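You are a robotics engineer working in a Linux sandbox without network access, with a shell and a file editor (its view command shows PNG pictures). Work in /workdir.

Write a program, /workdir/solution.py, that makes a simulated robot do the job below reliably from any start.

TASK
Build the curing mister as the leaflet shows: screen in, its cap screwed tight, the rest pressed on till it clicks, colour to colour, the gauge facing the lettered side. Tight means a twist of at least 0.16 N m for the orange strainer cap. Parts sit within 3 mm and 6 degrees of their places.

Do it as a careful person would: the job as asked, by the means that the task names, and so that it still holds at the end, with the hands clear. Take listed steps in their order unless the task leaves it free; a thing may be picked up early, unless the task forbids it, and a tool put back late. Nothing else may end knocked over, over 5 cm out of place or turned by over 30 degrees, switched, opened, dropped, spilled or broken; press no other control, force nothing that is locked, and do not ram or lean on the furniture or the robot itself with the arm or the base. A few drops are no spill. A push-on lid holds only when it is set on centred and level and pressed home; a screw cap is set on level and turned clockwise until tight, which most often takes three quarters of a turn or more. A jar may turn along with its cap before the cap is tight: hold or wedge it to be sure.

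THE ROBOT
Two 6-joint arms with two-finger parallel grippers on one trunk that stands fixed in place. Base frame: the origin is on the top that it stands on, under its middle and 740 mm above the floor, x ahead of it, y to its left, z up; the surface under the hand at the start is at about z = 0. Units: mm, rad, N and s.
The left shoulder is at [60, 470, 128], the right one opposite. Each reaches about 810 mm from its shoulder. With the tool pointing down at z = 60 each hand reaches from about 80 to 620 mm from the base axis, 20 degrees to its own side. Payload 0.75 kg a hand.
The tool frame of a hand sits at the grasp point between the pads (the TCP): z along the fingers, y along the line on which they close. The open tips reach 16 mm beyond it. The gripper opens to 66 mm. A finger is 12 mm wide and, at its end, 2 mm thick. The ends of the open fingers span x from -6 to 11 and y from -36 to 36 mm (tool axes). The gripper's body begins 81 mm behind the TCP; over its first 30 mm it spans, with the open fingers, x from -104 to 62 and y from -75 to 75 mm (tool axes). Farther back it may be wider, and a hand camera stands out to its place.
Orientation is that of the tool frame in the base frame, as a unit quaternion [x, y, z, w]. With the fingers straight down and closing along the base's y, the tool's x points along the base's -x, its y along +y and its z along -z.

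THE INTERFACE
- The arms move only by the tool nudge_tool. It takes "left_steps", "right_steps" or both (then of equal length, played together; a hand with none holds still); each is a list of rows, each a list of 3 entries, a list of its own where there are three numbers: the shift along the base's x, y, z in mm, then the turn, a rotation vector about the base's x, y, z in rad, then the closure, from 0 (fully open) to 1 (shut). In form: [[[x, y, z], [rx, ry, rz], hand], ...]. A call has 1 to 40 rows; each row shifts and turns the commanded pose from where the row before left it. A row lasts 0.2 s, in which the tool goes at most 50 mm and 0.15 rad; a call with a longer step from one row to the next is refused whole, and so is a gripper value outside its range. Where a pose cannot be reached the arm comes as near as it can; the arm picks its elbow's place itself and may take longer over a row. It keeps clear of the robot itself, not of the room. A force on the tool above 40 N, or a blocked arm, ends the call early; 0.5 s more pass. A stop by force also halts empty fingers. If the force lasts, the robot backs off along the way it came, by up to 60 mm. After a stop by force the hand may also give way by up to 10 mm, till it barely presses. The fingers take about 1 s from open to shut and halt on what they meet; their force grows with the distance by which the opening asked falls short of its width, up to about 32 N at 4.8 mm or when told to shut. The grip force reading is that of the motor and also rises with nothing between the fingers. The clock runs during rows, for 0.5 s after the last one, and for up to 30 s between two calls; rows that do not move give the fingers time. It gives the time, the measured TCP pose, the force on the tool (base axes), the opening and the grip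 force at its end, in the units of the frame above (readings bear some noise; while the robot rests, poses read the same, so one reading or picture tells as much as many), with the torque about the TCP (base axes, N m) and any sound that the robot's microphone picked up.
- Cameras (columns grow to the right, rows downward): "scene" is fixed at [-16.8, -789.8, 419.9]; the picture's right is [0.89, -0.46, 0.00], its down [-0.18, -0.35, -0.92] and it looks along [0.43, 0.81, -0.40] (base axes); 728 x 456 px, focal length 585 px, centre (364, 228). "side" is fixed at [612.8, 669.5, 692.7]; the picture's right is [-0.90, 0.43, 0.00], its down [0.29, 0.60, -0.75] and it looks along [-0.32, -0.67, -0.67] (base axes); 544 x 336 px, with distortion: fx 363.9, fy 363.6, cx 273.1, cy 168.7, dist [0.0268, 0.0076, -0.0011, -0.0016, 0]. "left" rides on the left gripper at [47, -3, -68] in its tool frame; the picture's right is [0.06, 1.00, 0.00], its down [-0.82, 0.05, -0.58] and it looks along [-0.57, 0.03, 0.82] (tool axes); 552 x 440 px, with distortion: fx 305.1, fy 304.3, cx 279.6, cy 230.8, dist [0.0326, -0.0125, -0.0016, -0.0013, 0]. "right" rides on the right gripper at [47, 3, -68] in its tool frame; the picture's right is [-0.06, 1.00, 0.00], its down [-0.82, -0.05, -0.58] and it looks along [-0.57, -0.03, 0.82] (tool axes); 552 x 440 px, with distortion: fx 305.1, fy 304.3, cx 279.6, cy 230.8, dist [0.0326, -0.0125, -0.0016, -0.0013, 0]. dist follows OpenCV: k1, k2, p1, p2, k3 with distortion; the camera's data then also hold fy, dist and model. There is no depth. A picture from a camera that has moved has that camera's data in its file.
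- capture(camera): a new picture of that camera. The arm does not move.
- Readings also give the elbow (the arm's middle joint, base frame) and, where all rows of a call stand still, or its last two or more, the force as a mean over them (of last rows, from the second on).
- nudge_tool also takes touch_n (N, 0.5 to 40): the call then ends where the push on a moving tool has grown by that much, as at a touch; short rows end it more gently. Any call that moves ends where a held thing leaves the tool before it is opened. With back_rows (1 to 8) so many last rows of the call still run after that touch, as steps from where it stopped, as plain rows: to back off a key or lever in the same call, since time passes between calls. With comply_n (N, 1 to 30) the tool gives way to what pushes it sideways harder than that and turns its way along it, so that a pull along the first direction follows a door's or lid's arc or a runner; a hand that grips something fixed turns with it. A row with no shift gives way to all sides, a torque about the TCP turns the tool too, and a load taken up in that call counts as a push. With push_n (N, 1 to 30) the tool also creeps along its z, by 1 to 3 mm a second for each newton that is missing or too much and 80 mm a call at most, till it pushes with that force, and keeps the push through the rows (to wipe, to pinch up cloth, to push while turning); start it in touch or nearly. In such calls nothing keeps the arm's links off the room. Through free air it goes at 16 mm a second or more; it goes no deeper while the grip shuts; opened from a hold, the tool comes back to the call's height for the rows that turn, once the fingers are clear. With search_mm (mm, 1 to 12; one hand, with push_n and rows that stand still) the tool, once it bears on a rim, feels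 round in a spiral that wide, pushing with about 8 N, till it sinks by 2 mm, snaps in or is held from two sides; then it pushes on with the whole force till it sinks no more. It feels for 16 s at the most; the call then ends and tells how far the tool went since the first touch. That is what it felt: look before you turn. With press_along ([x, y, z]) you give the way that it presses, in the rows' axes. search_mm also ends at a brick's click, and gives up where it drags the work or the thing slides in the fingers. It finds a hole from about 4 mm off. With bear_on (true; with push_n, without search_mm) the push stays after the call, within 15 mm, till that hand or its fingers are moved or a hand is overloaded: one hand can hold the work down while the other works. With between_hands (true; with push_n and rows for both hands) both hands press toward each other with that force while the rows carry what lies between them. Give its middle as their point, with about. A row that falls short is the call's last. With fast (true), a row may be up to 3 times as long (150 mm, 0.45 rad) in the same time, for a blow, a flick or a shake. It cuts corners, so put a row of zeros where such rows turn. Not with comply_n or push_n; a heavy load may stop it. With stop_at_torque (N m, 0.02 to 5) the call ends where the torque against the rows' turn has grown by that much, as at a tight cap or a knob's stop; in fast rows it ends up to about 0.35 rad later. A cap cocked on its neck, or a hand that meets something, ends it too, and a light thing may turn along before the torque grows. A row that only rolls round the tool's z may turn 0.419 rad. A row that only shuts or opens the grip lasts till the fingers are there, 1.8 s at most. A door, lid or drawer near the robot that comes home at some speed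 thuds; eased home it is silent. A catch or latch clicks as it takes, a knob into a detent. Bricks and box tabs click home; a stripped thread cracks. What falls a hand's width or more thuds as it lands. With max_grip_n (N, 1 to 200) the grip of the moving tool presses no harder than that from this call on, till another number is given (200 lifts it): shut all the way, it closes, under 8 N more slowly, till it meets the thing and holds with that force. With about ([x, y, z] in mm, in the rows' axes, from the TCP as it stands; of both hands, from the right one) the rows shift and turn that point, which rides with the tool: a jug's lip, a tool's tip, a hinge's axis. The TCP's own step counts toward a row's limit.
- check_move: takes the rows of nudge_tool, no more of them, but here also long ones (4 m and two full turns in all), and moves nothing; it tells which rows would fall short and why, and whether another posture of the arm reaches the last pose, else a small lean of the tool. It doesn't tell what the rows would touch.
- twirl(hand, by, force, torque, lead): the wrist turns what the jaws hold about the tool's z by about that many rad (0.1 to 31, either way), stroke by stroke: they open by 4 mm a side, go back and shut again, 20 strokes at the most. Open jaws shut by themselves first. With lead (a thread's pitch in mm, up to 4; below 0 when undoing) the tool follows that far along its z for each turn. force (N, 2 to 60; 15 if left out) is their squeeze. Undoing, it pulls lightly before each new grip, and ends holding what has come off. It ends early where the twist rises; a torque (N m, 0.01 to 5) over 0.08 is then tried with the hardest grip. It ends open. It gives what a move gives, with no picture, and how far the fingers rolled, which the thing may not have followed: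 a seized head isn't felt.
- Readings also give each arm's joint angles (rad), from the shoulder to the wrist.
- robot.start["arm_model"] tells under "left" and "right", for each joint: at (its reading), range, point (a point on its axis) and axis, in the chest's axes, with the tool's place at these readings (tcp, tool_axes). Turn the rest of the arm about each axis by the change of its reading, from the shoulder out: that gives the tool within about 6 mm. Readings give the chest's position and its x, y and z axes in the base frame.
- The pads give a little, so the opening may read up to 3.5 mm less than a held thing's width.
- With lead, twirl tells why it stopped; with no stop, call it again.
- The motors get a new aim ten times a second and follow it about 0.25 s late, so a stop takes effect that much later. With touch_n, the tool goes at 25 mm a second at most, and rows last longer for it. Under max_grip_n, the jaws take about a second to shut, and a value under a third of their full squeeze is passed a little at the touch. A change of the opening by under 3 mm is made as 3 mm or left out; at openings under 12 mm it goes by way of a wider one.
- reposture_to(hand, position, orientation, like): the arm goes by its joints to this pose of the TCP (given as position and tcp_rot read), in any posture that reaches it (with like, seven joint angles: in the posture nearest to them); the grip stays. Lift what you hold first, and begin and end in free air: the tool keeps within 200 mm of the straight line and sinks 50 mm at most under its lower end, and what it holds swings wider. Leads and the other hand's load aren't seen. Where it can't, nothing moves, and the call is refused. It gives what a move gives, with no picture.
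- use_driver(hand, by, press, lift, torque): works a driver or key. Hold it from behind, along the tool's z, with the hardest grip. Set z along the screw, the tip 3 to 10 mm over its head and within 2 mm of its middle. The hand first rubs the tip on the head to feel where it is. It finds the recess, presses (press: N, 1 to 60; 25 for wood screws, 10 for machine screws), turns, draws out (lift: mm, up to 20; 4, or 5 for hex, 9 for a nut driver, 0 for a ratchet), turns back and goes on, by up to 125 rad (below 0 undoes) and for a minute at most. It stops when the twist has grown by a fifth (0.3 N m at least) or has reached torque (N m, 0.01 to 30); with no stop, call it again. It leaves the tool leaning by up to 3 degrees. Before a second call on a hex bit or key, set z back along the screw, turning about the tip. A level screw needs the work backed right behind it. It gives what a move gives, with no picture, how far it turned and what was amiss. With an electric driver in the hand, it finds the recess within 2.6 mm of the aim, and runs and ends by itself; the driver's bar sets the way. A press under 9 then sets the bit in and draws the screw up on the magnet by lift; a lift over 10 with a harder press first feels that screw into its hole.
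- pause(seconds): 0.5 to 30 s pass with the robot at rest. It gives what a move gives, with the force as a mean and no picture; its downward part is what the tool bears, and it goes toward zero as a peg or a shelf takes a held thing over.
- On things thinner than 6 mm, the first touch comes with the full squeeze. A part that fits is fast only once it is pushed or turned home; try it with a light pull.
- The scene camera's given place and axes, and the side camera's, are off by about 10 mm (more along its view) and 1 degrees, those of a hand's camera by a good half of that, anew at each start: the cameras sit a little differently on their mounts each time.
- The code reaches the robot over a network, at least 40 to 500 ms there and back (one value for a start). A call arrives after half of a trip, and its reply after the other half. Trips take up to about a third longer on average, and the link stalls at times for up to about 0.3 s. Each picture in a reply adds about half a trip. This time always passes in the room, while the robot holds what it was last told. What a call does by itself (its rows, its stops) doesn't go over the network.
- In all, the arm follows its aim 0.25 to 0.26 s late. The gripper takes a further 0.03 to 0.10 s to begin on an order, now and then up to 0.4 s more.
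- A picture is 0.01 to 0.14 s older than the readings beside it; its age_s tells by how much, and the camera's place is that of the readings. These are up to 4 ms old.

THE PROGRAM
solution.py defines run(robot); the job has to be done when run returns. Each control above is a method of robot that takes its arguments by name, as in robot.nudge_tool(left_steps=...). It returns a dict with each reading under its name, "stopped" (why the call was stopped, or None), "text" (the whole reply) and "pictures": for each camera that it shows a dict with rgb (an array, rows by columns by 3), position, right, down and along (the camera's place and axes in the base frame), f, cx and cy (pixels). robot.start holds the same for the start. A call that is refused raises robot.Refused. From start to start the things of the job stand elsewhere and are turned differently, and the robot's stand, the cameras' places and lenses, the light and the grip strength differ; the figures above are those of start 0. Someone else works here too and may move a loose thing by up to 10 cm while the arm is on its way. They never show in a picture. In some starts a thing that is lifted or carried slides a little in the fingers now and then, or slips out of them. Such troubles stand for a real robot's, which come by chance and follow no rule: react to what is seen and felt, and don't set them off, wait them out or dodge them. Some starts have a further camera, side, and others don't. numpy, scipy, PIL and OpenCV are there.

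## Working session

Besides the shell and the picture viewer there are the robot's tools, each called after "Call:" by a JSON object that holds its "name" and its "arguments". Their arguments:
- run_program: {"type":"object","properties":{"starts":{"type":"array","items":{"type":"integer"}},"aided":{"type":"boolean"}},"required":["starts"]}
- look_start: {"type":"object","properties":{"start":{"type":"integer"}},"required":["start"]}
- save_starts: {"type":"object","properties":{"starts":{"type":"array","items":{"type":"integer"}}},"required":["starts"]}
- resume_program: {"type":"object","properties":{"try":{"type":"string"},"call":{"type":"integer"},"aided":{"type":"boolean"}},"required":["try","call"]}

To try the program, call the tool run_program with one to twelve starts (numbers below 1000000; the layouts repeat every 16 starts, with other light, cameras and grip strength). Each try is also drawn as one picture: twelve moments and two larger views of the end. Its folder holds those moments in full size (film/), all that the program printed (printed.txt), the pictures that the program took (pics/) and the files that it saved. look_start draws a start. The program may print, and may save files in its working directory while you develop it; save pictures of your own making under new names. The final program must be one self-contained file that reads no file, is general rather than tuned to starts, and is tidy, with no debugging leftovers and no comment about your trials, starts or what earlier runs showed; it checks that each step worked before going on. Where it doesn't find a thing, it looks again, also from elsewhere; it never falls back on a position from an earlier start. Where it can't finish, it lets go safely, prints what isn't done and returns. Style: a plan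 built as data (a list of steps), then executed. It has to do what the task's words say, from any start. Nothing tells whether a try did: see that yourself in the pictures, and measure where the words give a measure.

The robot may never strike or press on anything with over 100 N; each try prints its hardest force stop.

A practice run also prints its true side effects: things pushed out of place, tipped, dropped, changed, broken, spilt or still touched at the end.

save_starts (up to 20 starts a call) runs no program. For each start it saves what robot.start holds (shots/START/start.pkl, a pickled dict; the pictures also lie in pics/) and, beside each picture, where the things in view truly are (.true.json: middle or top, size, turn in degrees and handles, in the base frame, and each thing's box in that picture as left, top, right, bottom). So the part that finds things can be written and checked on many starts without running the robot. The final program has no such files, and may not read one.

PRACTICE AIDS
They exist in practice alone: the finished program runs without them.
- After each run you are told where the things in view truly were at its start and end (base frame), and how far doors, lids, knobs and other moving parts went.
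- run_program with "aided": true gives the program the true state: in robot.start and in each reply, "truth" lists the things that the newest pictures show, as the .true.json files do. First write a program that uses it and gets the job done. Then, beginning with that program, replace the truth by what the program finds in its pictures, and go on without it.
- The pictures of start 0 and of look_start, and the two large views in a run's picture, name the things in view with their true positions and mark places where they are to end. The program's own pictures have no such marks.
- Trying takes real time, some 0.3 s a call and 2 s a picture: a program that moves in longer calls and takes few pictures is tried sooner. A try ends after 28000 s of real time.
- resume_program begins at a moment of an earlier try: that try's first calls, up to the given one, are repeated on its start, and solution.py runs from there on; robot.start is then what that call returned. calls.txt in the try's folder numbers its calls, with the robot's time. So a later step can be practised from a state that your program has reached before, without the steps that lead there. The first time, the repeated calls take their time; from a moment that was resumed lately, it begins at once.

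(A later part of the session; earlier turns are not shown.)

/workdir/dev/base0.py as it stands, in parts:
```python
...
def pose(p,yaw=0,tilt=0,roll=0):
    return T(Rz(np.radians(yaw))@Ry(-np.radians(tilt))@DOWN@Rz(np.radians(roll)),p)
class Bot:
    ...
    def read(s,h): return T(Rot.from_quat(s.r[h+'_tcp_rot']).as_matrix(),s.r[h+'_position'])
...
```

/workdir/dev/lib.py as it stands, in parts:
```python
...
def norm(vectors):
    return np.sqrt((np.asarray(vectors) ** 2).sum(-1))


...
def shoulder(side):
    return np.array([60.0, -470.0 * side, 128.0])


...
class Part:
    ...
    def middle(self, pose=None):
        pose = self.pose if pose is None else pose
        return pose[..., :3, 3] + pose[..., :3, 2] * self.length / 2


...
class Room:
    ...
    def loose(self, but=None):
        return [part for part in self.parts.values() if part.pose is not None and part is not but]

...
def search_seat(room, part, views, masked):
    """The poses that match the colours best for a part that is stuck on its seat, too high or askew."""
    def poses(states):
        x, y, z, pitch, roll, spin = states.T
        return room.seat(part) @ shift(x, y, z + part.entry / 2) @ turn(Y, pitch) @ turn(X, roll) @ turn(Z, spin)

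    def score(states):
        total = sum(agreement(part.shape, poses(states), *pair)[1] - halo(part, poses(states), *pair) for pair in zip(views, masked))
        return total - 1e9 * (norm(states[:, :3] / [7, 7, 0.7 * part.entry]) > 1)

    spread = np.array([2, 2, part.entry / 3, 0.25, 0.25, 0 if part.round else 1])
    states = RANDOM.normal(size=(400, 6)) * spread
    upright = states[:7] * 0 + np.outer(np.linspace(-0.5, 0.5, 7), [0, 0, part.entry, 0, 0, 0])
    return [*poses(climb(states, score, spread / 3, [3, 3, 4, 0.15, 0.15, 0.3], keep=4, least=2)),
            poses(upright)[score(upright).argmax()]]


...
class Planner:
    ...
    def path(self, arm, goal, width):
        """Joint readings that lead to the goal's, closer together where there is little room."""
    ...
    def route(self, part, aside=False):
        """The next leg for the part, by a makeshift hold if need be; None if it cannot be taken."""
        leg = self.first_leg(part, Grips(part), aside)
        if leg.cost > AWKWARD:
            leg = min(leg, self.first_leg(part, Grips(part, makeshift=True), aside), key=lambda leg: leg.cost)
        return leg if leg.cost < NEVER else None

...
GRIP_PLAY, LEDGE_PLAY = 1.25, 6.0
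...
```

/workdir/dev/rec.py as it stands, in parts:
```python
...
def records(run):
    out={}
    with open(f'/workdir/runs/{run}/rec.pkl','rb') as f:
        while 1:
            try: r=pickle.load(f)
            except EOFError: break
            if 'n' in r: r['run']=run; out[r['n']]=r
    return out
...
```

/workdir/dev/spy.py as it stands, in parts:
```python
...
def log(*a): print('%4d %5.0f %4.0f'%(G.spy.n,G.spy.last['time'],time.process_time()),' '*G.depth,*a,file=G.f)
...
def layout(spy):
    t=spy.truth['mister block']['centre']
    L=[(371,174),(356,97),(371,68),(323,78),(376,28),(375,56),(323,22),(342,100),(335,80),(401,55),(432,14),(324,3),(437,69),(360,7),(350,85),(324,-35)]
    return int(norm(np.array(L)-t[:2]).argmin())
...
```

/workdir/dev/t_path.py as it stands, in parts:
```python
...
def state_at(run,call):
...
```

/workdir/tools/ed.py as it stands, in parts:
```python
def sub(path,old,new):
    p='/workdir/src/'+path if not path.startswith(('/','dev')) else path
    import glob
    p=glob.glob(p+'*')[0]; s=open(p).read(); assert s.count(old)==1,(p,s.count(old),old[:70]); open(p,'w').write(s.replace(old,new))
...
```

```bash
cd /workdir; cat src/80_building.py; cat dev/spy.py
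```

```text
# ---------------------------------------------------------------- handling the parts

GRIP_FORCE, GENTLE_GRIP_FORCE = 200, 12
# With this grip the pads slip on the cap at about twice the twist asked for, so the thread cannot strip.
TURNING_GRIP_FORCE = 10
THREAD_LENGTH, THREAD_PITCH, CAP_ROOM = 6.0, 2.0, 23.0
CAP_HEIGHTS = (0, THREAD_LENGTH, 2 * THREAD_LENGTH)
PUSHES, HARDEST_PUSH = (4, 9, 14, 18, 22, 26, 30), 29.0
GRIP_PLAY, LEDGE_PLAY = 1.25, 6.0
# Where a socket is tried, one after the other: ahead and to the side of where the spigot is seen.
TRIED_OFFSETS = ((0, 0), (-1.6, 0), (-0.8, 1.6), (-0.8, -1.6), (1.6, 0), (-3.2, 0), (1, 2), (1, -2))


class Builder(Watcher):
    """The steps of the job; each checks its result and raises a Setback where it is not right."""

    def pick(self, part, leg):
        arm, part.pose = leg.arm, part.pose @ leg.spin
        planned = part.pose @ leg.grip
        self.travel(arm, arm.joints_for(planned @ shift(z=-BACK_OFF)), self.planner.opening(arm, part, planned, leg.radius))
        view = arm.look()
        merit, pose = judge(self.room, part, part.pose, [view], [view.cells], (18, 12, 8, 5, 3, 2))
        part.confirmed = False
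        if merit < 0.45:
            raise Setback("it is not where it was")
        part.pose, pads = pose, apply(pose @ leg.grip, PAD)
        target = shift(*pads) @ turn(Z, between(planned, pose @ leg.grip)[5]) @ frame(planned[:3, :3], 0) @ shift(*-PAD)
        if self.planner.grip_costs(arm, part, target[None], leg.radius, LIFT, lenient=True)[0] >= NEVER:
            raise Setback("the grip is blocked")
        arm.straight(target @ shift(z=-18))
        arm.settle(target @ shift(z=-18), apply(target, PAD - [0, 0, 18]), 1.5, 3.0, tries=3)
        arm.straight(shift(z=1.0) @ target, 5.0)
        arm.settle(target, pads, 1.2, 1.3, tries=4, free=False)
        if norm(apply(arm.tool, PAD) - pads) > 5:
            self.let_go(arm, part, leg.radius)
            raise Setback("the hand does not get there")
        arm.set_width(0, max_grip_n=GENTLE_GRIP_FORCE if part.reversible else GRIP_FORCE)
        if not -4.5 < arm.width - 2 * leg.radius < 2:
            self.let_go(arm, part, max(leg.radius, arm.width / 2))
            raise Setback("the fingers did not close on it")
        arm.held, arm.radius, arm.grasp = part, leg.radius, inv(arm.tool) @ pose
        arm.grasp[1, 3] -= apply(inv(arm.tool), pads)[1]
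        part.held, part.pose = True, None
        if leg.spot is not None or not self.room.on_spigot(part, pose):
            arm.straight(shift(z=LIFT) @ arm.tool, 6.0)
        self.look_in_hand(arm)

    def look_in_hand(self, arm):
        """Measures how the part sits in the fingers, and returns the picture."""
        part, view = arm.held, arm.look()
        if arm.width < 2 * arm.radius - 6:
            self.forget_held(arm)
            raise Setback("it slipped out of the fingers")
        fit = find_in_hand(part, arm.grasp, view, [(self.room.assembly, self.room.block)])
        if fit.support > 0.4 and fit.count > 20:
            arm.grasp = inv(view.tool) @ fit.pose
        else:
            raise Setback("it does not sit in the fingers as it should")
        return view

    def forget_held(self, arm):
        """Notes that the part has left the hand, somewhere near it."""
        part, arm.held = arm.held, None
        part.held = part.confirmed = False
        self.last_seen[part] = part.middle(arm.tool @ arm.grasp)
        if norm(self.last_seen[part] - part.middle(self.room.seat(part))) < 30:
            part.pose = self.room.seat(part)

    def open_fingers(self, arm, part, radius):
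        arm.relax()
        arm.set_width(self.planner.opening(arm, part, arm.tool, radius), max_grip_n=GRIP_FORCE)
        if arm.held:
            self.forget_held(arm)

    def let_go(self, arm, part, radius):
        self.open_fingers(arm, part, radius)
        arm.straight(shift(z=3) @ arm.tool @ shift(z=-BACK_OFF), 6.0)

    def set_down(self, arm, spot, measure=True):
        """Puts the held part on the table, to take it again in another way."""
        part = arm.held
        spot = self.planner.best_spin(arm, arm.radius, spot, LIFT)
        self.travel(arm, arm.joints_for(shift(z=LIFT) @ spot @ inv(arm.grasp)))
        if measure:
            self.look_in_hand(arm)
        target = spot @ inv(arm.grasp)
        arm.straight(shift(z=6) @ target)
        arm.settle(shift(z=4) @ target, spot[:3, 3] + [0, 0, 4], 4.0, 2.5, tries=2)
        for depth in (3, 6, 9):
            arm.straight(shift(z=-depth) @ target, 2.0, free=False)
            if arm.tool[2, 3] - target[2, 3] > 2.5 - depth and arm.tool[2, 3] - target[2, 3] < 1.5:
                break
        rest = arm.tool @ arm.grasp
        self.let_go(arm, part, arm.radius)
        view = arm.look()
        merit, part.pose = judge(self.room, part, frame(spot[:3, :3], [*rest[:2, 3], spot[2, 3]]), [view], [view.cells], (14, 9, 5, 3, 2))
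        part.confirmed = merit > 0.55

    def sight(self, arm):
        """Measures the held part and the block in one picture."""
        self.calibration.loosen_block()
        if not self.block_in_place(arm, self.look_in_hand(arm)):
            self.block_in_doubt = True
            raise Setback("the block is not where it was")

    def over_seat(self, arm):
        """The held part's origin in the frame of its seat."""
        return (inv(self.room.seat(arm.held)) @ arm.tool @ arm.grasp)[:3, 3]

    def lower_onto(self, arm, is_in=lambda arm: True):
        """Brings the held part over its spigot or well and feels it a few millimetres in, till the given check agrees."""
        part, room = arm.held, self.room
        spin = inv(room.seat(part)) @ self.planner.best_spin(arm, arm.radius, room.seat(part), part.entry + LIFT)

        def aim(height, offset=(0, 0)):
            place = room.seat(part) @ shift(z=part.entry + height) @ spin
            tool = place @ inv(arm.grasp)
            ahead = unit(np.cross(tool[:3, 1], [0, 0, 1]))
            aside = shift(*ahead * np.sign(ahead @ tool[:3, 2]) * offset[0] + tool[:3, 1] * offset[1])
            return aside @ tool, (aside @ place)[:3, 3]

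        def sight():
            self.sight(arm)
            if self.planner.grip_costs(arm, part, aim(3 - part.entry)[0][None], arm.radius, part.entry, lenient=True)[0] >= NEVER:
                raise Setback("it has shifted in the fingers")

        self.travel(arm, arm.joints_for(aim(LIFT)[0]))
        sight()
        if part.bore > 10:
            arm.settle(*aim(LIFT - 5), 2.0, 3.0)
        for offset in TRIED_OFFSETS:
            arm.straight(aim(7)[0], 6.0)
            sight()
            arm.settle(*aim(4, offset), 0.6, 1.8)
            for radius, force in ((1.8, 4), (3.2, 5)):
                arm.wiggle_to(*aim(-2.5, offset), radius, force)
                if self.over_seat(arm)[2] < part.entry - 3:
                    if is_in(arm):
                        return
                    break
        raise Setback("it does not go in")

    def slides_in(self, arm):
        """Lowers the held part on into its well; whether it is then seen upright and well inside."""
        arm.straight(shift(z=-self.over_seat(arm)[2]) @ arm.tool, 2.0, free=False)
        self.sight(arm)
        return self.over_seat(arm)[2] < arm.held.entry / 2 and tilt_of(arm.tool @ arm.grasp) < 12 * DEG

    @staticmethod
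    def bear_down(arm, point, depth, play):
        """Presses straight down on a point that is to sink by about the depth, harder and harder; True once it has clicked.

        Gives up where the point strays by more than the play, since then something slides.
        """
        sunk, in_tool = arm.joints_for(shift(z=-depth) @ arm.tool), apply(inv(arm.tool), point)
        for force in PUSHES:
            went = apply(arm.tool, in_tool) - point
            if arm.clicked or max(norm(went[:2]), -went[2] - depth) > play:
                break
            if not arm.follow([sunk + arm.wind_up(point, force)], free=False) or arm.push > HARDEST_PUSH:
                break
        return arm.clicked

    def press_home(self, arm):
        """Presses the held part onto its spigot; False if it only slid in the fingers and is not on it."""
        part = arm.held
        if not self.bear_down(arm, (arm.tool @ arm.grasp)[:3, 3], self.over_seat(arm)[2], GRIP_PLAY):
            arm.relax()
            self.sight(arm)
            if self.over_seat(arm)[2] > part.entry - 2.5:
                return False
            self.press_on_ledge(arm, part)
        return True

    def press_on_ledge(self, arm, part):
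        """For a part that slides in the fingers: lets go of it, shuts the fingers over its ledge and presses on that."""
        self.open_fingers(arm, part, arm.radius)
        ledge = apply(self.room.seat(part), np.array([0, 0, part.ledge]))
        tips = apply(arm.tool, np.array([[x, 0, FINGER_TIP] for x in (-2.5, 7.4)]))
        target = shift(*(ledge - apply(arm.tool, PAD))[:2], ledge[2] + 5 - tips[:, 2].min()) @ arm.tool
        arm.straight(target, 4.0)
        arm.settle(target, ledge + [0, 0, 5], 1.0, 1.5, tries=4)
        arm.set_width(0)
        self.bear_down(arm, ledge, 5 + arm.tool[2, 3] - target[2, 3], LEDGE_PLAY)

    def fit_on_seat(self, arm, part, view, heights=(0,)):
        """The part's step from its seat as the picture shows it, or None if it does not show there."""
        room = self.room
        self.calibration.loosen_block()
        if not self.block_in_place(arm, view, [(part.shape, room.seat(part))]):
            return None
        seat, prior = room.seat(part), stiffness((1, 1, 4, 2, 2, 0.5 if part.round else 10))
        fit = max((fit_edges(part.shape, seat @ shift(z=height), [view], prior, [(room.assembly, room.block)], (9, 6, 4, 3, 2))
                   for height in heights), key=lambda fit: fit.support)
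        return between(seat, fit.pose) if fit.support > 0.45 and fit.count > 15 else None

    def sits_right(self, arm, part, heights=(0,)):
        """Whether the part is seen on its seat, from where the hand is or from one of two other sides."""
        views = [arm.look()]
        while True:
            miss = self.fit_on_seat(arm, part, views[-1], heights)
            if miss is not None and norm(miss[:3] - [0, 0, np.clip(miss[2], 0, max(heights))]) < 3 and norm(miss[3:]) < 6 * DEG:
                return True
            if len(views) == 3:
                return False
            views.append(self.look_at(arm, part.middle(self.room.seat(part)), 140 + 0.6 * part.length, 40, views, part))

    def still_on(self, part, heights=(0,)):
        """Whether the part was put on in an earlier attempt and is there; if it is not, it counts as loose again."""
        if part.fitted:
            self.room.set_fitted(part, False)
            part.pose, part.confirmed, there = self.room.seat(part), False, True
            try:
                arm = self.nearest_arm(part.middle())
                self.look_at(arm, part.middle(), 140 + 0.6 * part.length, 50, but=part)
                there = self.sits_right(arm, part, heights)
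            finally:
                if there:
                    self.room.set_fitted(part, True)
        return part.fitted

    def take(self, part, aside=False):
        """Picks the part up, and sets it down again unless that grip serves at its seat. Returns the leg, or None."""
        self.find(part)
        leg = self.planner.route(part, aside)
        if leg:
            posture = leg.arm.joints_for(part.pose @ leg.spin @ leg.grip)
            leg.arm.failed_postures.append(posture)
            self.pick(part, leg)
            leg.arm.failed_postures.pop()
            if leg.spot is not None:
                self.set_down(leg.arm, leg.spot)
        return leg

    def make_room(self, part):
        """Moves the nearest loose part that can be moved away from the part or its seat."""
        places = np.array([part.middle(), self.room.seat(part)[:3, 3]])
        gaps = {other: norm(other.middle() - places).min() - other.length / 2 for other in self.room.loose(part)}
        for other in sorted(gaps, key=gaps.get):
            if gaps[other] < 130 and self.take(other, aside=True):
                return
        raise Setback("no grip leads to the seat")

    def bring_to_block(self, part):
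        """Fetches the part, by way of the table where one grip does not do, and returns the arm that holds it."""
        for _ in range(6):
            leg = self.take(part)
            if leg is None:
                self.make_room(part)
            elif leg.spot is None:
                return leg.arm
        raise Setback("no grip leads to the seat")

    def release_on_seat(self, arm, part):
        """Lets go of the part and says whether it then sits right."""
        part.pose = self.room.seat(part)
        self.let_go(arm, part, arm.radius)
        return self.sits_right(arm, part)

    def press_on(self, part):
        if self.still_on(part):
            return
        arm = self.bring_to_block(part)
        arm.heard = ""
        if not self.room.on_spigot(part, arm.tool @ arm.grasp):
            self.lower_onto(arm)
        if not self.press_home(arm):
            raise Setback("it does not go in")
        try:
            if not self.release_on_seat(arm, part):
                raise Setback("it is not seen on its seat")
        finally:
            if arm.clicked:
                self.room.set_fitted(part, True)
        if not part.fitted:
            raise Setback("it does not click")

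    def drop_in(self, part):
        arm = self.bring_to_block(part)
        self.lower_onto(arm, self.slides_in)
        if not self.release_on_seat(arm, part):
            raise Setback("it is not seen in the well")
        self.room.set_fitted(part, True)

    def screw_on(self, part):
        if not self.still_on(part, CAP_HEIGHTS):
            arm = self.bring_to_block(part)
            self.lower_onto(arm)
            self.let_go(arm, part, arm.radius)
        self.room.set_fitted(part, False)
        part.pose = self.room.seat(part) @ shift(z=THREAD_LENGTH)
        try:
            self.tighten(part)
        finally:
            self.room.set_fitted(part, True)

    def tighten(self, part):
        """Turns the cap stroke by stroke, till it is down and has twice in a row resisted."""
        arm, tools = self.planner.stroke(part)
        twists, height, resisted = [], THREAD_LENGTH, 0
        for _ in range(int(8 * 72 / len(tools))):
            height = self.grip_cap(arm, part, tools[0], height)
            twists.append(self.turn_cap(arm, part, tools, height, twists))
            resisted = resisted + 1 if np.isnan(twists[-1][-1]) else 0
            self.let_go(arm, part, CAP_ROOM)
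            if resisted >= 2 and height < THREAD_LENGTH / 2:
                return
            if resisted >= 4:
                break
        raise Setback("it does not screw down")

    def grip_cap(self, arm, part, tool, height):
        """Takes the cap with a grip that can slip, and returns how high it is over its seat."""
        target = self.room.seat(part) @ shift(z=height) @ tool
        self.travel(arm, arm.joints_for(target @ shift(z=-BACK_OFF)), self.planner.opening(arm, part, target, CAP_ROOM))
        miss = self.fit_on_seat(arm, part, arm.look(), CAP_HEIGHTS)
        if miss is None:
            self.block_in_doubt = True
            raise Setback("it is not seen on the well")
        part.pose = self.room.seat(part) @ shift(z=miss[2])
        target = part.pose @ tool
        arm.straight(target)
        arm.settle(target, apply(target, PAD), 1.0, 1.5, tries=4)
        arm.set_width(0, max_grip_n=TURNING_GRIP_FORCE)
        return miss[2]

    def turn_cap(self, arm, part, tools, height, earlier):
        """One stroke. Returns the twist after each step, and NaN from where it has risen above that of earlier strokes."""
        tools = part.pose @ tools
        pads, width = apply(tools[0], PAD), arm.width
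        tools = shift(*(apply(arm.tool, PAD) - pads)) @ tools
        steps = tools[1:len(tools) - (len(tools) - 1) % 3].reshape(-1, 3, 4, 4)
        twists, rises = np.full(len(steps) + 1, np.nan), [0]
        for index, step in enumerate(steps):
            went = arm.follow(list(arm.joints_for(step) + arm.wind_up(pads, 3 * (height > THREAD_LENGTH - THREAD_PITCH))), free=False)
            usual = [stroke[index] for stroke in earlier if not np.isnan(stroke[index])]
            twists[index] = arm.twist(pads)
            rises.append(twists[index] - np.median(usual or twists[:index + 1]))
            if not went or rises[-1] > 0.22 or min(rises[-2:]) > 0.12 or arm.width < width - 2:
                twists[max(index - 1, 0):] = np.nan
                return twists
        twists[-1] = 0
        return twists

    def put_aside(self, arm):
        """Puts the held part down wherever its grip allows."""
        part, options = arm.held, []
        for stack, cost in self.planner.placements(part):
            poses = stack.reshape(-1, 4, 4)
            options += zip(self.planner.grip_costs(arm, part, poses @ inv(arm.grasp), arm.radius, LIFT) + cost, poses)
        cost, pose = min(options, key=lambda option: option[0])
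        if cost < NEVER:
            self.set_down(arm, pose, measure=False)
        else:
            pose = arm.tool @ arm.grasp
            spot = min(self.planner.free_spots(part), key=lambda spot: norm(spot - shoulder(arm.side)))
            pose = shift(*(spot - part.middle(pose))) @ pose
            pose = shift(z=-self.room.gap(part, pose)) @ pose
            self.travel(arm, arm.joints_for(shift(z=LIFT) @ pose @ inv(arm.grasp)))
            arm.straight(shift(z=2) @ pose @ inv(arm.grasp), free=False)
            self.let_go(arm, part, arm.radius)

    def finish(self):
        """Empties the hands, if need be where they are, and takes them out of the way."""
        for arm in self.arms:
            if arm.held:
                self.use(arm)
                self.let_go(arm, arm.held, arm.radius)
        self.park()

    def recover(self):
        """After a setback: gets clear, finds the block again if need be, and empties the hands."""
        arm = self.active
        if arm:
            arm.relax()
            if arm.held and self.planner.clearance(arm, arm.joints[None], arm.width, loaded=True)[0] < 12:
                arm.straight(shift(z=LIFT) @ arm.tool, 4.0, free=False)
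        for arm in self.arms:
            if arm.held and arm.width < 2 * arm.radius - 6:
                self.forget_held(arm)
        if self.block_in_doubt:
            self.find_block(min(self.arms, key=lambda arm: (arm.held is not None, arm is not self.active)), 2)
            self.block_in_doubt = False
        for arm in self.arms:
            if arm.held:
                self.put_aside(arm)
import sys,pickle,time,os,traceback,functools
np.set_printoptions(linewidth=220,suppress=True,precision=2)
NAMES={'strainer screen':'screen','orange strainer cap':'strainer cap','pressure gauge':'gauge','blue hose tail':'hose tail','black drain cap':'drain cap'}
def tname(n): return NAMES.get(n,n.replace(' tap',''))
class G: depth=0; spy=None; b=None; f=open('log.txt','w',buffering=1); rec=open('rec.pkl','wb'); npic=0
def log(*a): print('%4d %5.0f %4.0f'%(G.spy.n,G.spy.last['time'],time.process_time()),' '*G.depth,*a,file=G.f)
def D6(d): return np.r_[d[:3],d[3:]/DEG]
class Spy:
    def __init__(s,robot): s.r=robot; s.start=robot.start; s.Refused=robot.Refused; s.last=robot.start; s.truth={}; s.n=0; s.note(robot.start); G.spy=s
    def note(s,r):
        for t in r.get('truth') or []: s.truth[tname(t['name'])]=t
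    def __getattr__(s,n):
        def f(**k):
            try: r=getattr(s.r,n)(**k)
            except s.Refused as e: log('REFUSED',n,e); raise
            s.n+=1; s.note(r)
            if n=='capture': s.pic=r['pictures'][k['camera']]; s.fresh=[tname(t['name']) for t in r.get('truth') or []]
            else:
                s.last=r
                if 'out of reach' in r['text']: log('!! short',[l for l in r['text'].split('\n') if 'out of reach' in l])
                if r['stopped'] or r.get('heard'): log('!! stopped',r['stopped'],'heard',r.get('heard'))
            return r
        return f
def wrap_(owner,name,after=None,before=None,indent=True):
    old=owner[name] if isinstance(owner,dict) else getattr(owner,name)
    @functools.wraps(old)
    def new(*a,**k):
        if before: log(name,before(*a,**k))
        G.depth+=indent
        try: r=old(*a,**k)
        except Setback as e:
            if not getattr(e,'told',0): e.told=1; log('SETBACK in',name,e)
            raise
        except Exception as e:
            if not getattr(e,'told',0): e.told=1; log('VALUEERROR',traceback.format_exc())
            raise
        finally: G.depth-=indent
        if after:
            m=after(r,*a,**k)
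            if m is not None: log(name+'>',m)
        return r
    if isinstance(owner,dict): owner[name]=new
    else: setattr(owner,name,new)
def terr(p,pose):
    t=G.spy.truth.get(p.name)
    if t is None or pose is None: return ''
    return 'err %s tilt %.0f/%.0f'%((p.middle(pose)-t['centre']).round(1),tilt_of(pose)/DEG,t['tilt'])
def lean_of(g): return round(np.arctan2(-g[2,0],-g[2,2])/DEG) if abs(g[1,1])>.5 else round(np.arctan2(norm(g[:2,2]),-g[2,2])/DEG*np.sign(-g[2,0]))
def true_seat(p):
    t=G.spy.truth.get(p.name); b=G.spy.truth.get('mister block')
    if t is None or b is None: return ''
    B=shift(*b['centre'][:2],BLOCK_TOP)@turn(Z,b['yaw']*DEG)
    return 'TRUE off %s tilt %s yaw %.0f blk %s %s'%((t['centre']-p.middle(B@shift(*p.seat))).round(),t['tilt'],wrap((t['yaw']-b['yaw'])*DEG)/DEG,b['centre'][:2],b['yaw'])
def status(a):
    r=a.reply; return 'F %s T %s w %.1f'%(r[a.hand+'_contact_force'],r[a.hand+'_torque'],a.width)
def on_look(v,a):
    G.npic+=1; v.n=G.npic; b=G.b; R=b.room
    pickle.dump(dict(n=G.npic,call=G.spy.n,hand=a.hand,pic={k:x for k,x in G.spy.pic.items() if k!='rgb'},camera=v.camera,tool=v.tool,reading=v.reading,mount=a.mount,width=a.width,held=a.held and a.held.name,grasp=a.grasp,block=R.block,board=R.board,
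      fitted=[p.name for p in R.parts.values() if p.fitted],poses={p.name:p.pose for p in R.loose()},truth={n:G.spy.truth[n] for n in G.spy.fresh},state=R.calibration.state.copy(),guess=R.calibration.block_guess),G.rec); G.rec.flush()
def instrument():
    B=Builder; g=globals()
    wrap_(Arm,'look',on_look,indent=False)
    for n in ('press_on','drop_in','screw_on','inspect','search_near'): wrap_(B,n,before=lambda s,p,*a:p.name,after=(lambda r,s,p,*a:'DONE '+p.name) if n in('press_on','drop_in','screw_on') else None)
    for n in ('get_ready','recover','put_aside','lower_onto','find_block'): wrap_(B,n,before=lambda *a,**k:'')
    wrap_(B,'survey',before=lambda s:'',after=lambda r,s:'board %s missing %s'%(s.room.board[:2,3],[p.name for p in s.room.parts.values() if p.pose is None and not p.fitted]))
    wrap_(g,'fit_mount',after=lambda r,v,w,m:None if r is not None else 'FAILED')
    wrap_(g,'locate',after=lambda r,room,parts,views,*a:'#%d '%views[-1].n+'; '.join('%s %.2f %s'%(p.name,m,terr(p,P)) for p,(m,P) in r.items()))
    wrap_(B,'take_in',after=lambda r,s,a,v,f:'#%d %s sup %.2f n %d moved %s'%(v.n,r,f.support,f.count,D6(between(s.room.block,f.pose))[[0,1,2,5]].round(1)))
    wrap_(Planner,'route',after=lambda l,s,p,*a:'NO ROUTE' if l is None else '%s lean %d r %.0f cost %.1f spot %s'%(l.arm.hand,lean_of(l.grip),l.radius,l.cost,None if l.spot is None else (l.spot[:3,3].round(),l.spot[:3,2].round(1))))
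    wrap_(B,'pick',before=lambda s,p,l:p.name)
    wrap_(B,'set_down',before=lambda s,a,sp,**k:sp[:3,3])
    wrap_(B,'let_go',before=lambda s,a,p,r:status(a))
    wrap_(B,'make_room',before=lambda s,p:p.name); wrap_(B,'press_on_ledge',before=lambda s,a,p:p.name); wrap_(Calibration,'loosen_all',before=lambda s:''); wrap_(B,'finish',before=lambda s:'')
    old=g['judge']
    def judge(room,part,guess,views,masked,reaches=(8,5,3,2)):
        m,P=old(room,part,guess,views,masked,reaches)
        if len(reaches)>4: log('judge #%d %.2f moved %s %s'%(views[0].n,m,D6(between(guess,P)).round(1),terr(part,P)))
        return m,P
    g['judge']=judge
    wrap_(g,'find_in_hand',after=lambda f,p,gr,v,o:'#%d sup %.2f n %d change %s y %.1f w %.1f %s'%(v.n,f.support,f.count,D6(between(gr,inv(v.tool)@f.pose)).round(1),(inv(v.tool)@f.pose)[1,3],G.b.active.width,terr(p,f.pose)))
    wrap_(Arm,'settle',after=lambda r,a,t,p,*x,**k:'%s %s'%(r,(apply(a.tool,apply(inv(t),p))-p).round(1)))
    wrap_(Arm,'wiggle_to',after=lambda r,a,*x:'over %s entry %.1f %s'%(G.b.over_seat(a).round(1),a.held.entry,status(a)))
    old_f=Arm.follow
    def follow(a,path,free=True,**k):
        q0,a0,w0,ls=a.joints,a.aim.copy(),a.lag.ways.copy(),a.lag.state.copy()
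        r=old_f(a,path,free,**k)
        pickle.dump(dict(move=a.hand,call=G.spy.n,q0=q0,a0=a0,w0=w0,lag=ls,goal=np.array(path[-1]),steps=len(path),aim=a.aim,q=a.joints,ways=a.lag.ways,free=free,ok=r,by=sys._getframe(1).f_code.co_name,F=a.reply[a.hand+'_contact_force']),G.rec)
        if getattr(G,'pressing',0): log('push over',G.b.over_seat(a).round(1) if a.held else (a.tool[:3,3]-G.t0[:3,3]).round(1),'tilt',D6(between(G.t0,a.tool))[3:].round(1),status(a))
        return r
    Arm.follow=follow
    def bp(s,a): G.pressing=1; G.t0=a.tool; return 'lean %.0f q2 %.2f'%(180-tilt_of(a.tool)/DEG,a.joints[2])
    def ap(r,s,a): G.pressing=0; return r
    wrap_(B,'press_home',before=bp,after=ap)
    wrap_(B,'slides_in',after=lambda r,s,a:'%s %s'%(r,s.over_seat(a))); wrap_(B,'still_on',after=lambda r,s,p,*a:r or None)
    wrap_(B,'sits_right',after=lambda r,s,a,p,*x:'%s %s %s'%(r,terr(p,s.room.seat(p)),true_seat(p)))
    wrap_(B,'fit_on_seat',after=lambda r,s,a,p,v,*x:'#%d %s'%(v.n,None if r is None else D6(r).round(1)))
    wrap_(B,'turn_cap',after=lambda r,s,a,p,*x:'%s w %.1f'%((r*100).round(),a.width))
    wrap_(B,'grip_cap',after=lambda r,s,a,p,*x:'h %.1f w %.1f %s'%(r,a.width,true_seat(p)))
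    wrap_(Planner,'stroke',after=lambda r,s,p:'%s %d deg lean %d'%(r[0].hand,5*len(r[1]),lean_of(r[1][0])))
    init=B.__init__
    def ini(s,r): G.b=s; init(s,r)
    B.__init__=ini
real_run=run
def run(robot):
    spy=Spy(robot); instrument(); log(os.getcwd())
    if 'choose' in globals(): choose(spy)
    try: real_run(spy)
    except Exception: log(traceback.format_exc()); raise
    log('END')
def layout(spy):
    t=spy.truth['mister block']['centre']
    L=[(371,174),(356,97),(371,68),(323,78),(376,28),(375,56),(323,22),(342,100),(335,80),(401,55),(432,14),(324,3),(437,69),(360,7),(350,85),(324,-35)]
    return int(norm(np.array(L)-t[:2]).argmin())
def only(*words):
    PLAN[:]=[st for st in ([s for s in stage if any(w in s.part for w in words)] for stage in PLAN) if st]
```

```bash
cd /workdir; cat dev/t_path.py; cat dev/rec.py; cat dev/t_grip.py; cat build.py; cat tools/ed.py; cat tools/presses.py
```

```text
import sys,re; sys.path.insert(0,'/workdir/dev')
from rec import *
def allrec(run):
    with open(f'/workdir/runs/{run}/rec.pkl','rb') as f:
        while 1:
            try: yield pickle.load(f)
            except EOFError: break
class FakeArm(Arm):
    def __init__(s,hand,cal): s.failed_postures=[]; s.hand,s.side,s.calibration,s.held,s.grasp,s.radius,s.w=hand,SIDES[hand],cal,None,None,None,66.; s.q=Watcher.rest_joints(s)
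    joints=property(lambda s:s.q); width=property(lambda s:s.w); reading=property(lambda s:forward(s.side,s.q))
def state_at(run,call):
    last=None; q={}; mount={}; after=None
    for r in allrec(run):
        if r['call']>call:
            if 'n' in r: after=r; break
            continue
        if 'n' in r: last=r; mount[r['hand']]=r['mount']
        else: q[r['move']]=r['q']
    room=room_of(last); arms=[FakeArm(h,room.calibration) for h in SIDES]
    if abs(room.board[1,3]-50)>20: room.board=shift(room.board[0,3],50,12)
    for a in arms:
        a.q=q[a.hand]; a.mount=mount[a.hand]
        if last['hand']==a.hand:
            a.w=last['width']
            if last['held']: a.held,a.grasp,a.radius=room.parts[last['held']],last['grasp'],min((g.radius for g in room.parts[last['held']].holds),key=lambda r:abs(2*r-a.w))
    return room,arms,Planner(room,arms),last
def who(pl,a,q,width,loaded):
    room=pl.room; sp=np.vstack(gripper_spheres(width)+((shape_spheres(a.held.shape,a.grasp),) if loaded else ())); e,w,_=links(a.side,q)
    c=np.vstack([apply(a.tool_at(q),sp[:,:3]),np.linspace(e[:3,3],w[:3,3],6)[2:]]); r=np.r_[sp[:,3],[42]*4]; S=np.array(room.floors()+room.things())
    d=distances(S,c)-r[:,None]; i,j=np.unravel_index(d.argmin(),d.shape); M=np.eye(4); M[:3]=S[j,:12].reshape(3,4)
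    return '%.0f sph %s at %s vs #%d %s %s'%(d.min(),sp[i].round() if i<len(sp) else 'arm',c[i].round(),j,inv(M)[:3,3].round(),S[j,12:].round())
if __name__=='__main__':
  for run in sorted(r.split('/')[-1] for a in sys.argv[1:] for r in glob.glob('/workdir/runs/'+a+'*')):
    L=open(f'/workdir/runs/{run}/log.txt').read().split('\n'); part=None
    for l in L:
        m=re.search(r'(?:press_on|drop_in|screw_on) (.*)',l)
        if m and 'SETBACK' not in l: part=m.group(1)
        m=re.search(r'set_down \[(.*)\]',l)
        if m: spot=np.array(m.group(1).split(),float)
        m=re.search(r'SETBACK in (\w+) no clear way',l)
        if not m: continue
        room,arms,pl,last=state_at(run,int(l.split()[0])); p=room.parts[part]; a=arms[last['hand']=='right']; how=m.group(1)
        try:
            if how=='lower_onto':
                spin=inv(room.seat(p))@pl.best_spin(a,a.radius,room.seat(p),p.entry+LIFT); goal=a.joints_for(room.seat(p)@shift(z=p.entry+LIFT)@spin@inv(a.grasp))
            elif how=='pick':
                leg=pl.route(p); a=leg.arm; a.w=opening(leg.radius); goal=a.joints_for(p.pose@leg.grip@shift(z=-BACK_OFF))
            elif how=='set_down': goal=a.joints_for(shift(z=LIFT)@pl.best_spin(a,a.radius,shift(*spot),LIFT)@inv(a.grasp))
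            else: goal=pl.viewpoint(a,p.middle(),140,55)
        except Setback as e: print(run,how,part,e); continue
        t=time.time()
        try: n=len(pl.path(a,goal,a.w))
        except Setback: n='FAIL'
        print(run,how,part,a.hand,n,'%.1fs'%(time.time()-t),a.q,goal); ld=a.held is not None
        print('   from',who(pl,a,a.q,a.w,ld)); print('   to  ',who(pl,a,goal,a.w,ld))
from off import *
def records(run):
    out={}
    with open(f'/workdir/runs/{run}/rec.pkl','rb') as f:
        while 1:
            try: r=pickle.load(f)
            except EOFError: break
            if 'n' in r: r['run']=run; out[r['n']]=r
    return out
def view_of(r):
    fs=sorted((f for f in glob.glob(f"/workdir/runs/{r['run']}/pics/*.*g") if '/000_' not in f),key=lambda f:int(f.split('/')[-1].split('_')[0]))[r['n']-1:]; assert r['hand'] in fs[0]
    v=View(dict(r['pic'],rgb=cv2.imread(fs[0])[...,::-1].copy())); v.camera,v.tool,v.reading,v.hand,v.n=r['camera'],r['tool'],r['reading'],r['hand'],r['n']
    v.blockers=finger_scene(inv(r['mount']),r['width']); v.mount=r['mount']; return v
def room_of(r):
    cal=Calibration(); cal.state=r['state'].copy(); cal.block_guess=r['guess']; room=Room(cal); room.board=r['board']
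    for n in r['fitted']: room.set_fitted(room.parts[n],True)
    for n,p in r['poses'].items(): room.parts[n].pose=p
    if r['held']: room.parts[r['held']].held=True
    return room
def replace(views,room):
    for v in views: v.tool=room.calibration.true_tool(v.hand,v.reading); v.camera=v.tool@v.mount
def crop(v,point,half=60,scale=2,scene=()):
    im=overlay(v,list(scene),scale) if scene else cv2.resize(v.rgb[...,::-1].clip(0,255).astype(np.uint8),None,fx=scale,fy=scale,interpolation=cv2.INTER_CUBIC)
    u=(v.pixels(apply(inv(v.camera),np.array(point,float)))*scale).astype(int); h=int(half*scale)
    im=cv2.copyMakeBorder(im,3*h,3*h,3*h,3*h,cv2.BORDER_CONSTANT); u=np.clip(u,-h,np.array(im.shape[1::-1])-5*h)+3*h
    return label(im[u[1]-h:u[1]+h,u[0]-h:u[0]+h],'#%d'%v.n)
def evid(v,mats):
    return (np.dstack([EVIDENCE[v.cells,MATERIALS.index(m)] for m in mats][::-1])*127+128).astype(np.uint8)
from t_path import *
def show(l): return None if l is None else '%s r %.1f cost %.1f spot %s'%(l.arm.hand,l.radius,l.cost,None if l.spot is None else (l.spot[:3,3].round(),l.spot[:3,2].round(1)))
for run,call,name in (('018_start33',87,'strainer cap'),('018_start34',766,'gauge'),('018_start35',438,'yellow nozzle'),('018_start35',517,'gauge'),('018_start35',517,'hose tail')):
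    room,arms,pl,last=state_at(run,call); p=room.parts[name]
    for mk in (False,True):
        t=time.time(); g=Grips(p,mk); l=pl.first_leg(p,g,False); print(run,name,mk,len(g),show(l),'%.1fs'%(time.time()-t))
    print('  aside',show(pl.route(p,True)))
for p in make_parts().values():
    g=Grips(p,True); print(p.name,[(r,int(m),(g.leans[(g.radii==r)&(g.makeshift==m)]/DEG).round().astype(int)[[0,-1]].tolist(),int(((g.radii==r)&(g.makeshift==m)).sum())) for r,m in sorted(set(zip(g.radii.tolist(),g.makeshift.tolist())))])
import sys,glob
code='\n\n'.join(open(f).read() for f in sorted(glob.glob('/workdir/src/*.py')))
open('/workdir/dev/lib.py','w').write(code)
if len(sys.argv)>1:
    extra=''.join('\n\n'+open(f).read() for f in sys.argv[1:] if f!='final')
    open('/workdir/solution.py','w').write(code+extra)
def sub(path,old,new):
    p='/workdir/src/'+path if not path.startswith(('/','dev')) else path
    import glob
    p=glob.glob(p+'*')[0]; s=open(p).read(); assert s.count(old)==1,(p,s.count(old),old[:70]); open(p,'w').write(s.replace(old,new))
def swap(path,start,end,new):
    import glob
    p=glob.glob('/workdir/src/'+path+'*')[0]; s=open(p).read(); assert s.count(start)==1,(p,s.count(start),start); a=s.index(start); b=s.index(end,a+1) if end else len(s); open(p,'w').write(s[:a]+new+s[b:])
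import re,sys,glob
import numpy as np
rows=[]
for d in sorted(sum([glob.glob('/workdir/runs/'+a+'*') for a in sys.argv[1].split(',')],[])):
    part=None; cur=None; w=None
    for l in open(d+'/log.txt'):
        m=re.search(r'press_on (.*)',l)
        if m and 'SETBACK' not in l: part=m.group(1).strip()
        m=re.search(r'route> (\S+) lean (\S+)',l)
        if m: g=m.groups()
        m=re.search(r'wiggle_to> over \[(.*?)\]',l)
        if m: w=np.array(m.group(1).split(),float)
        if 'press_home lean' in l: cur=[part.split()[-1],part[0],d[-2:],g[0][0]+g[1],'%.1f |'%w[2]]; rows.append(cur)
        m=re.search(r'push over \[(.*?)\].* F \[(.*?)\]',l)
        if m and cur and cur[-1] not in ('OK','NO'):
            o=np.array(m.group(1).split(),float); F=np.array(m.group(2).split(','),float)
            cur.append('%.1f(%.1f)/%.0f'%(o[2],np.hypot(*(o-w)[:2]),F[2]))
        if cur and cur[-1] not in ('OK','NO'):
            if 'press_on_ledge' in l: cur.append('LEDGE')
            if 'press_home>' in l: cur.append('OK' if 'True' in l else 'NO')
            if 'SETBACK' in l: cur.append('NO')
for r in sorted(rows):
    if len(sys.argv)<3 or r[0] in sys.argv[2:]: print(*r)
```

```bash
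cd /workdir; cat > /tmp/e.py <<'EOF'
exec(open('/workdir/tools/ed.py').read())
sub('40','''    upright = states[:7] * 0 + np.outer(np.linspace(-0.5, 0.5, 7), [0, 0, part.entry, 0, 0, 0])''','''    upright = np.outer(np.linspace(-0.5, 0.5, 7), [0, 0, part.entry, 0, 0, 0])''')
EOF
python3 /tmp/e.py; python3 build.py dev/spy.py
cat > dev/t_sane.py <<'EOF'
from t_path import *
def show(l): return None if l is None else '%s r %.1f cost %.1f spot %s'%(l.arm.hand,l.radius,l.cost,None if l.spot is None else (l.spot[:3,3].round(),l.spot[:3,2].round(1)))
for run,call,name in (('019_start40',526,'green nozzle'),('019_start44',527,'green knob')):
    room,arms,pl,last=state_at(run,call); p=room.parts[name]
    t=time.time(); print(run,name,None if p.pose is None else (p.middle().round(),p.pose[:3,2].round(1)),show(pl.route(p)) if p.pose is not None else '','%.1fs'%(time.time()-t))
for run in sorted(glob.glob('/workdir/runs/019*')):
    run=run.split('/')[-1]
    R=records(run); r=[r for r in R.values() if r['board'] is not None and len(r['poses'])>10][0]
    room,arms,pl,last=state_at(run,r['call'])
    for p in room.loose():
        d=min(norm(p.middle()[:2]-shoulder(s)[:2]) for s in (1,-1))
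        if d<260: t=time.time(); print(run,p.name,p.middle().round(),p.pose[:3,2].round(1),'foot %.0f'%d,show(pl.route(p)),'%.1fs'%(time.time()-t),flush=True)
EOF
cd dev; timeout 550 python3 t_sane.py
```

```text
019_start40 green nozzle (array([ 409., -200.,   21.]), array([ 0.5, -0.9, -0. ])) right r 9.5 cost 10.6 spot None 0.1s
019_start44 green knob (array([ 133., -326.,   15.]), array([ 0., -0., -1.])) right r 14.2 cost 8.3 spot (array([ 251., -220.,   28.]), array([-0.7,  0.7, -0.1])) 1.4s
019_start40 red knob [ 274. -363.   32.] [ 0.  0. -1.] foot 239 right r 14.2 cost 6.3 spot (array([298., -60.,  28.]), array([-0.8,  0.6, -0.1])) 1.2s
019_start40 strainer cap [219. 371.  31.] [ 0. -0.  1.] foot 188 left r 20.7 cost 0.9 spot None 0.1s
019_start40 drain cap [240. 315.  21.] [-0. -0.  1.] foot 237 left r 9.4 cost 1.8 spot None 0.1s
019_start41 red knob [ 158. -249.   13.] [0. 0. 1.] foot 242 right r 14.2 cost 1.0 spot None 0.1s
019_start41 strainer cap [138. 285.  22.] [-1.   0.1  0. ] foot 201 left r 20.7 cost 5.7 spot (array([250., 353.,  33.]), array([0.2, 1. , 0. ])) 1.1s
019_start42 drain cap [184. 301.  22.] [0. 0. 1.] foot 210 left r 9.4 cost 2.1 spot None 0.1s
019_start43 green knob [ 164. -261.   15.] [ 0. -0.  1.] foot 233 right r 14.2 cost 0.4 spot None 0.1s
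019_start43 drain cap [166. 347.  10.] [-1.   0.   0.1] foot 162 left r 9.4 cost 12.2 spot (array([349., 305.,  21.]), array([ 0.1, -1. ,  0. ])) 1.2s
019_start44 green knob [ 133. -326.   15.] [ 0. -0. -1.] foot 162 right r 14.2 cost 8.4 spot (array([ 261., -168.,   28.]), array([-1. ,  0.2, -0.1])) 1.3s
019_start44 strainer cap [221. 275.  33.] [0. 0. 1.] foot 253 left r 20.7 cost 0.4 spot None 0.1s
019_start45 red knob [ 167. -259.   12.] [-0. -0.  1.] foot 237 right r 14.2 cost 0.4 spot None 0.1s
019_start45 green knob [ 261. -316.   23.] [0. 0. 1.] foot 253 right r 14.2 cost 0.4 spot None 0.1s
019_start45 strainer cap [205. 317.  31.] [ 0. -0.  1.] foot 211 left r 20.7 cost 0.7 spot None 0.1s
019_start45 drain cap [281. 361.  21.] [-0.  0.  1.] foot 246 left r 9.4 cost 1.4 spot None 0.1s
019_start46 green knob [ 271. -332.   22.] [-0. -0.  1.] foot 252 right r 14.2 cost 3.6 spot None 1.2s
019_start46 strainer cap [261. 330.  32.] [0. 0. 1.] foot 245 left r 20.7 cost 0.6 spot None 0.1s
019_start46 screen [192. 254.  32.] [ 0. -0.  1.] foot 254 left r 11.0 cost 2.5 spot None 0.1s
019_start46 drain cap [222. 380.  23.] [ 0. -0.  1.] foot 186 left r 9.4 cost 2.8 spot None 0.1s
019_start47 red knob [ 226. -303.   25.] [-0. -0.  1.] foot 236 right r 14.2 cost 0.4 spot None 0.1s
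019_start47 green knob [ 275. -412.   14.] [-0.  0. -1.] foot 223 right r 14.2 cost 11.1 spot (array([ 238., -137.,   28.]), array([-1. , -0.1, -0.1])) 1.2s
019_start47 strainer cap [256. 458.  31.] [0. 0. 1.] foot 196 left r 20.7 cost 1.1 spot None 0.1s
019_start47 drain cap [208. 337.  21.] [0. 0. 1.] foot 199 left r 9.4 cost 2.3 spot None 0.1s
```

```bash
cd /workdir; cat > dev/x_ledge.py <<'EOF'
def choose(spy):
    global GRIP_PLAY
    if layout(spy) % 2: GRIP_PLAY = -1; log('LEDGE FORCED')
EOF
python3 build.py dev/spy.py dev/x_ledge.py; cd /tmp && python3 -c "import sys; sys.path.insert(0,'/workdir'); import solution; print('ok')"; cp -r /workdir/src /tmp/src_022
```

```text
ok
```

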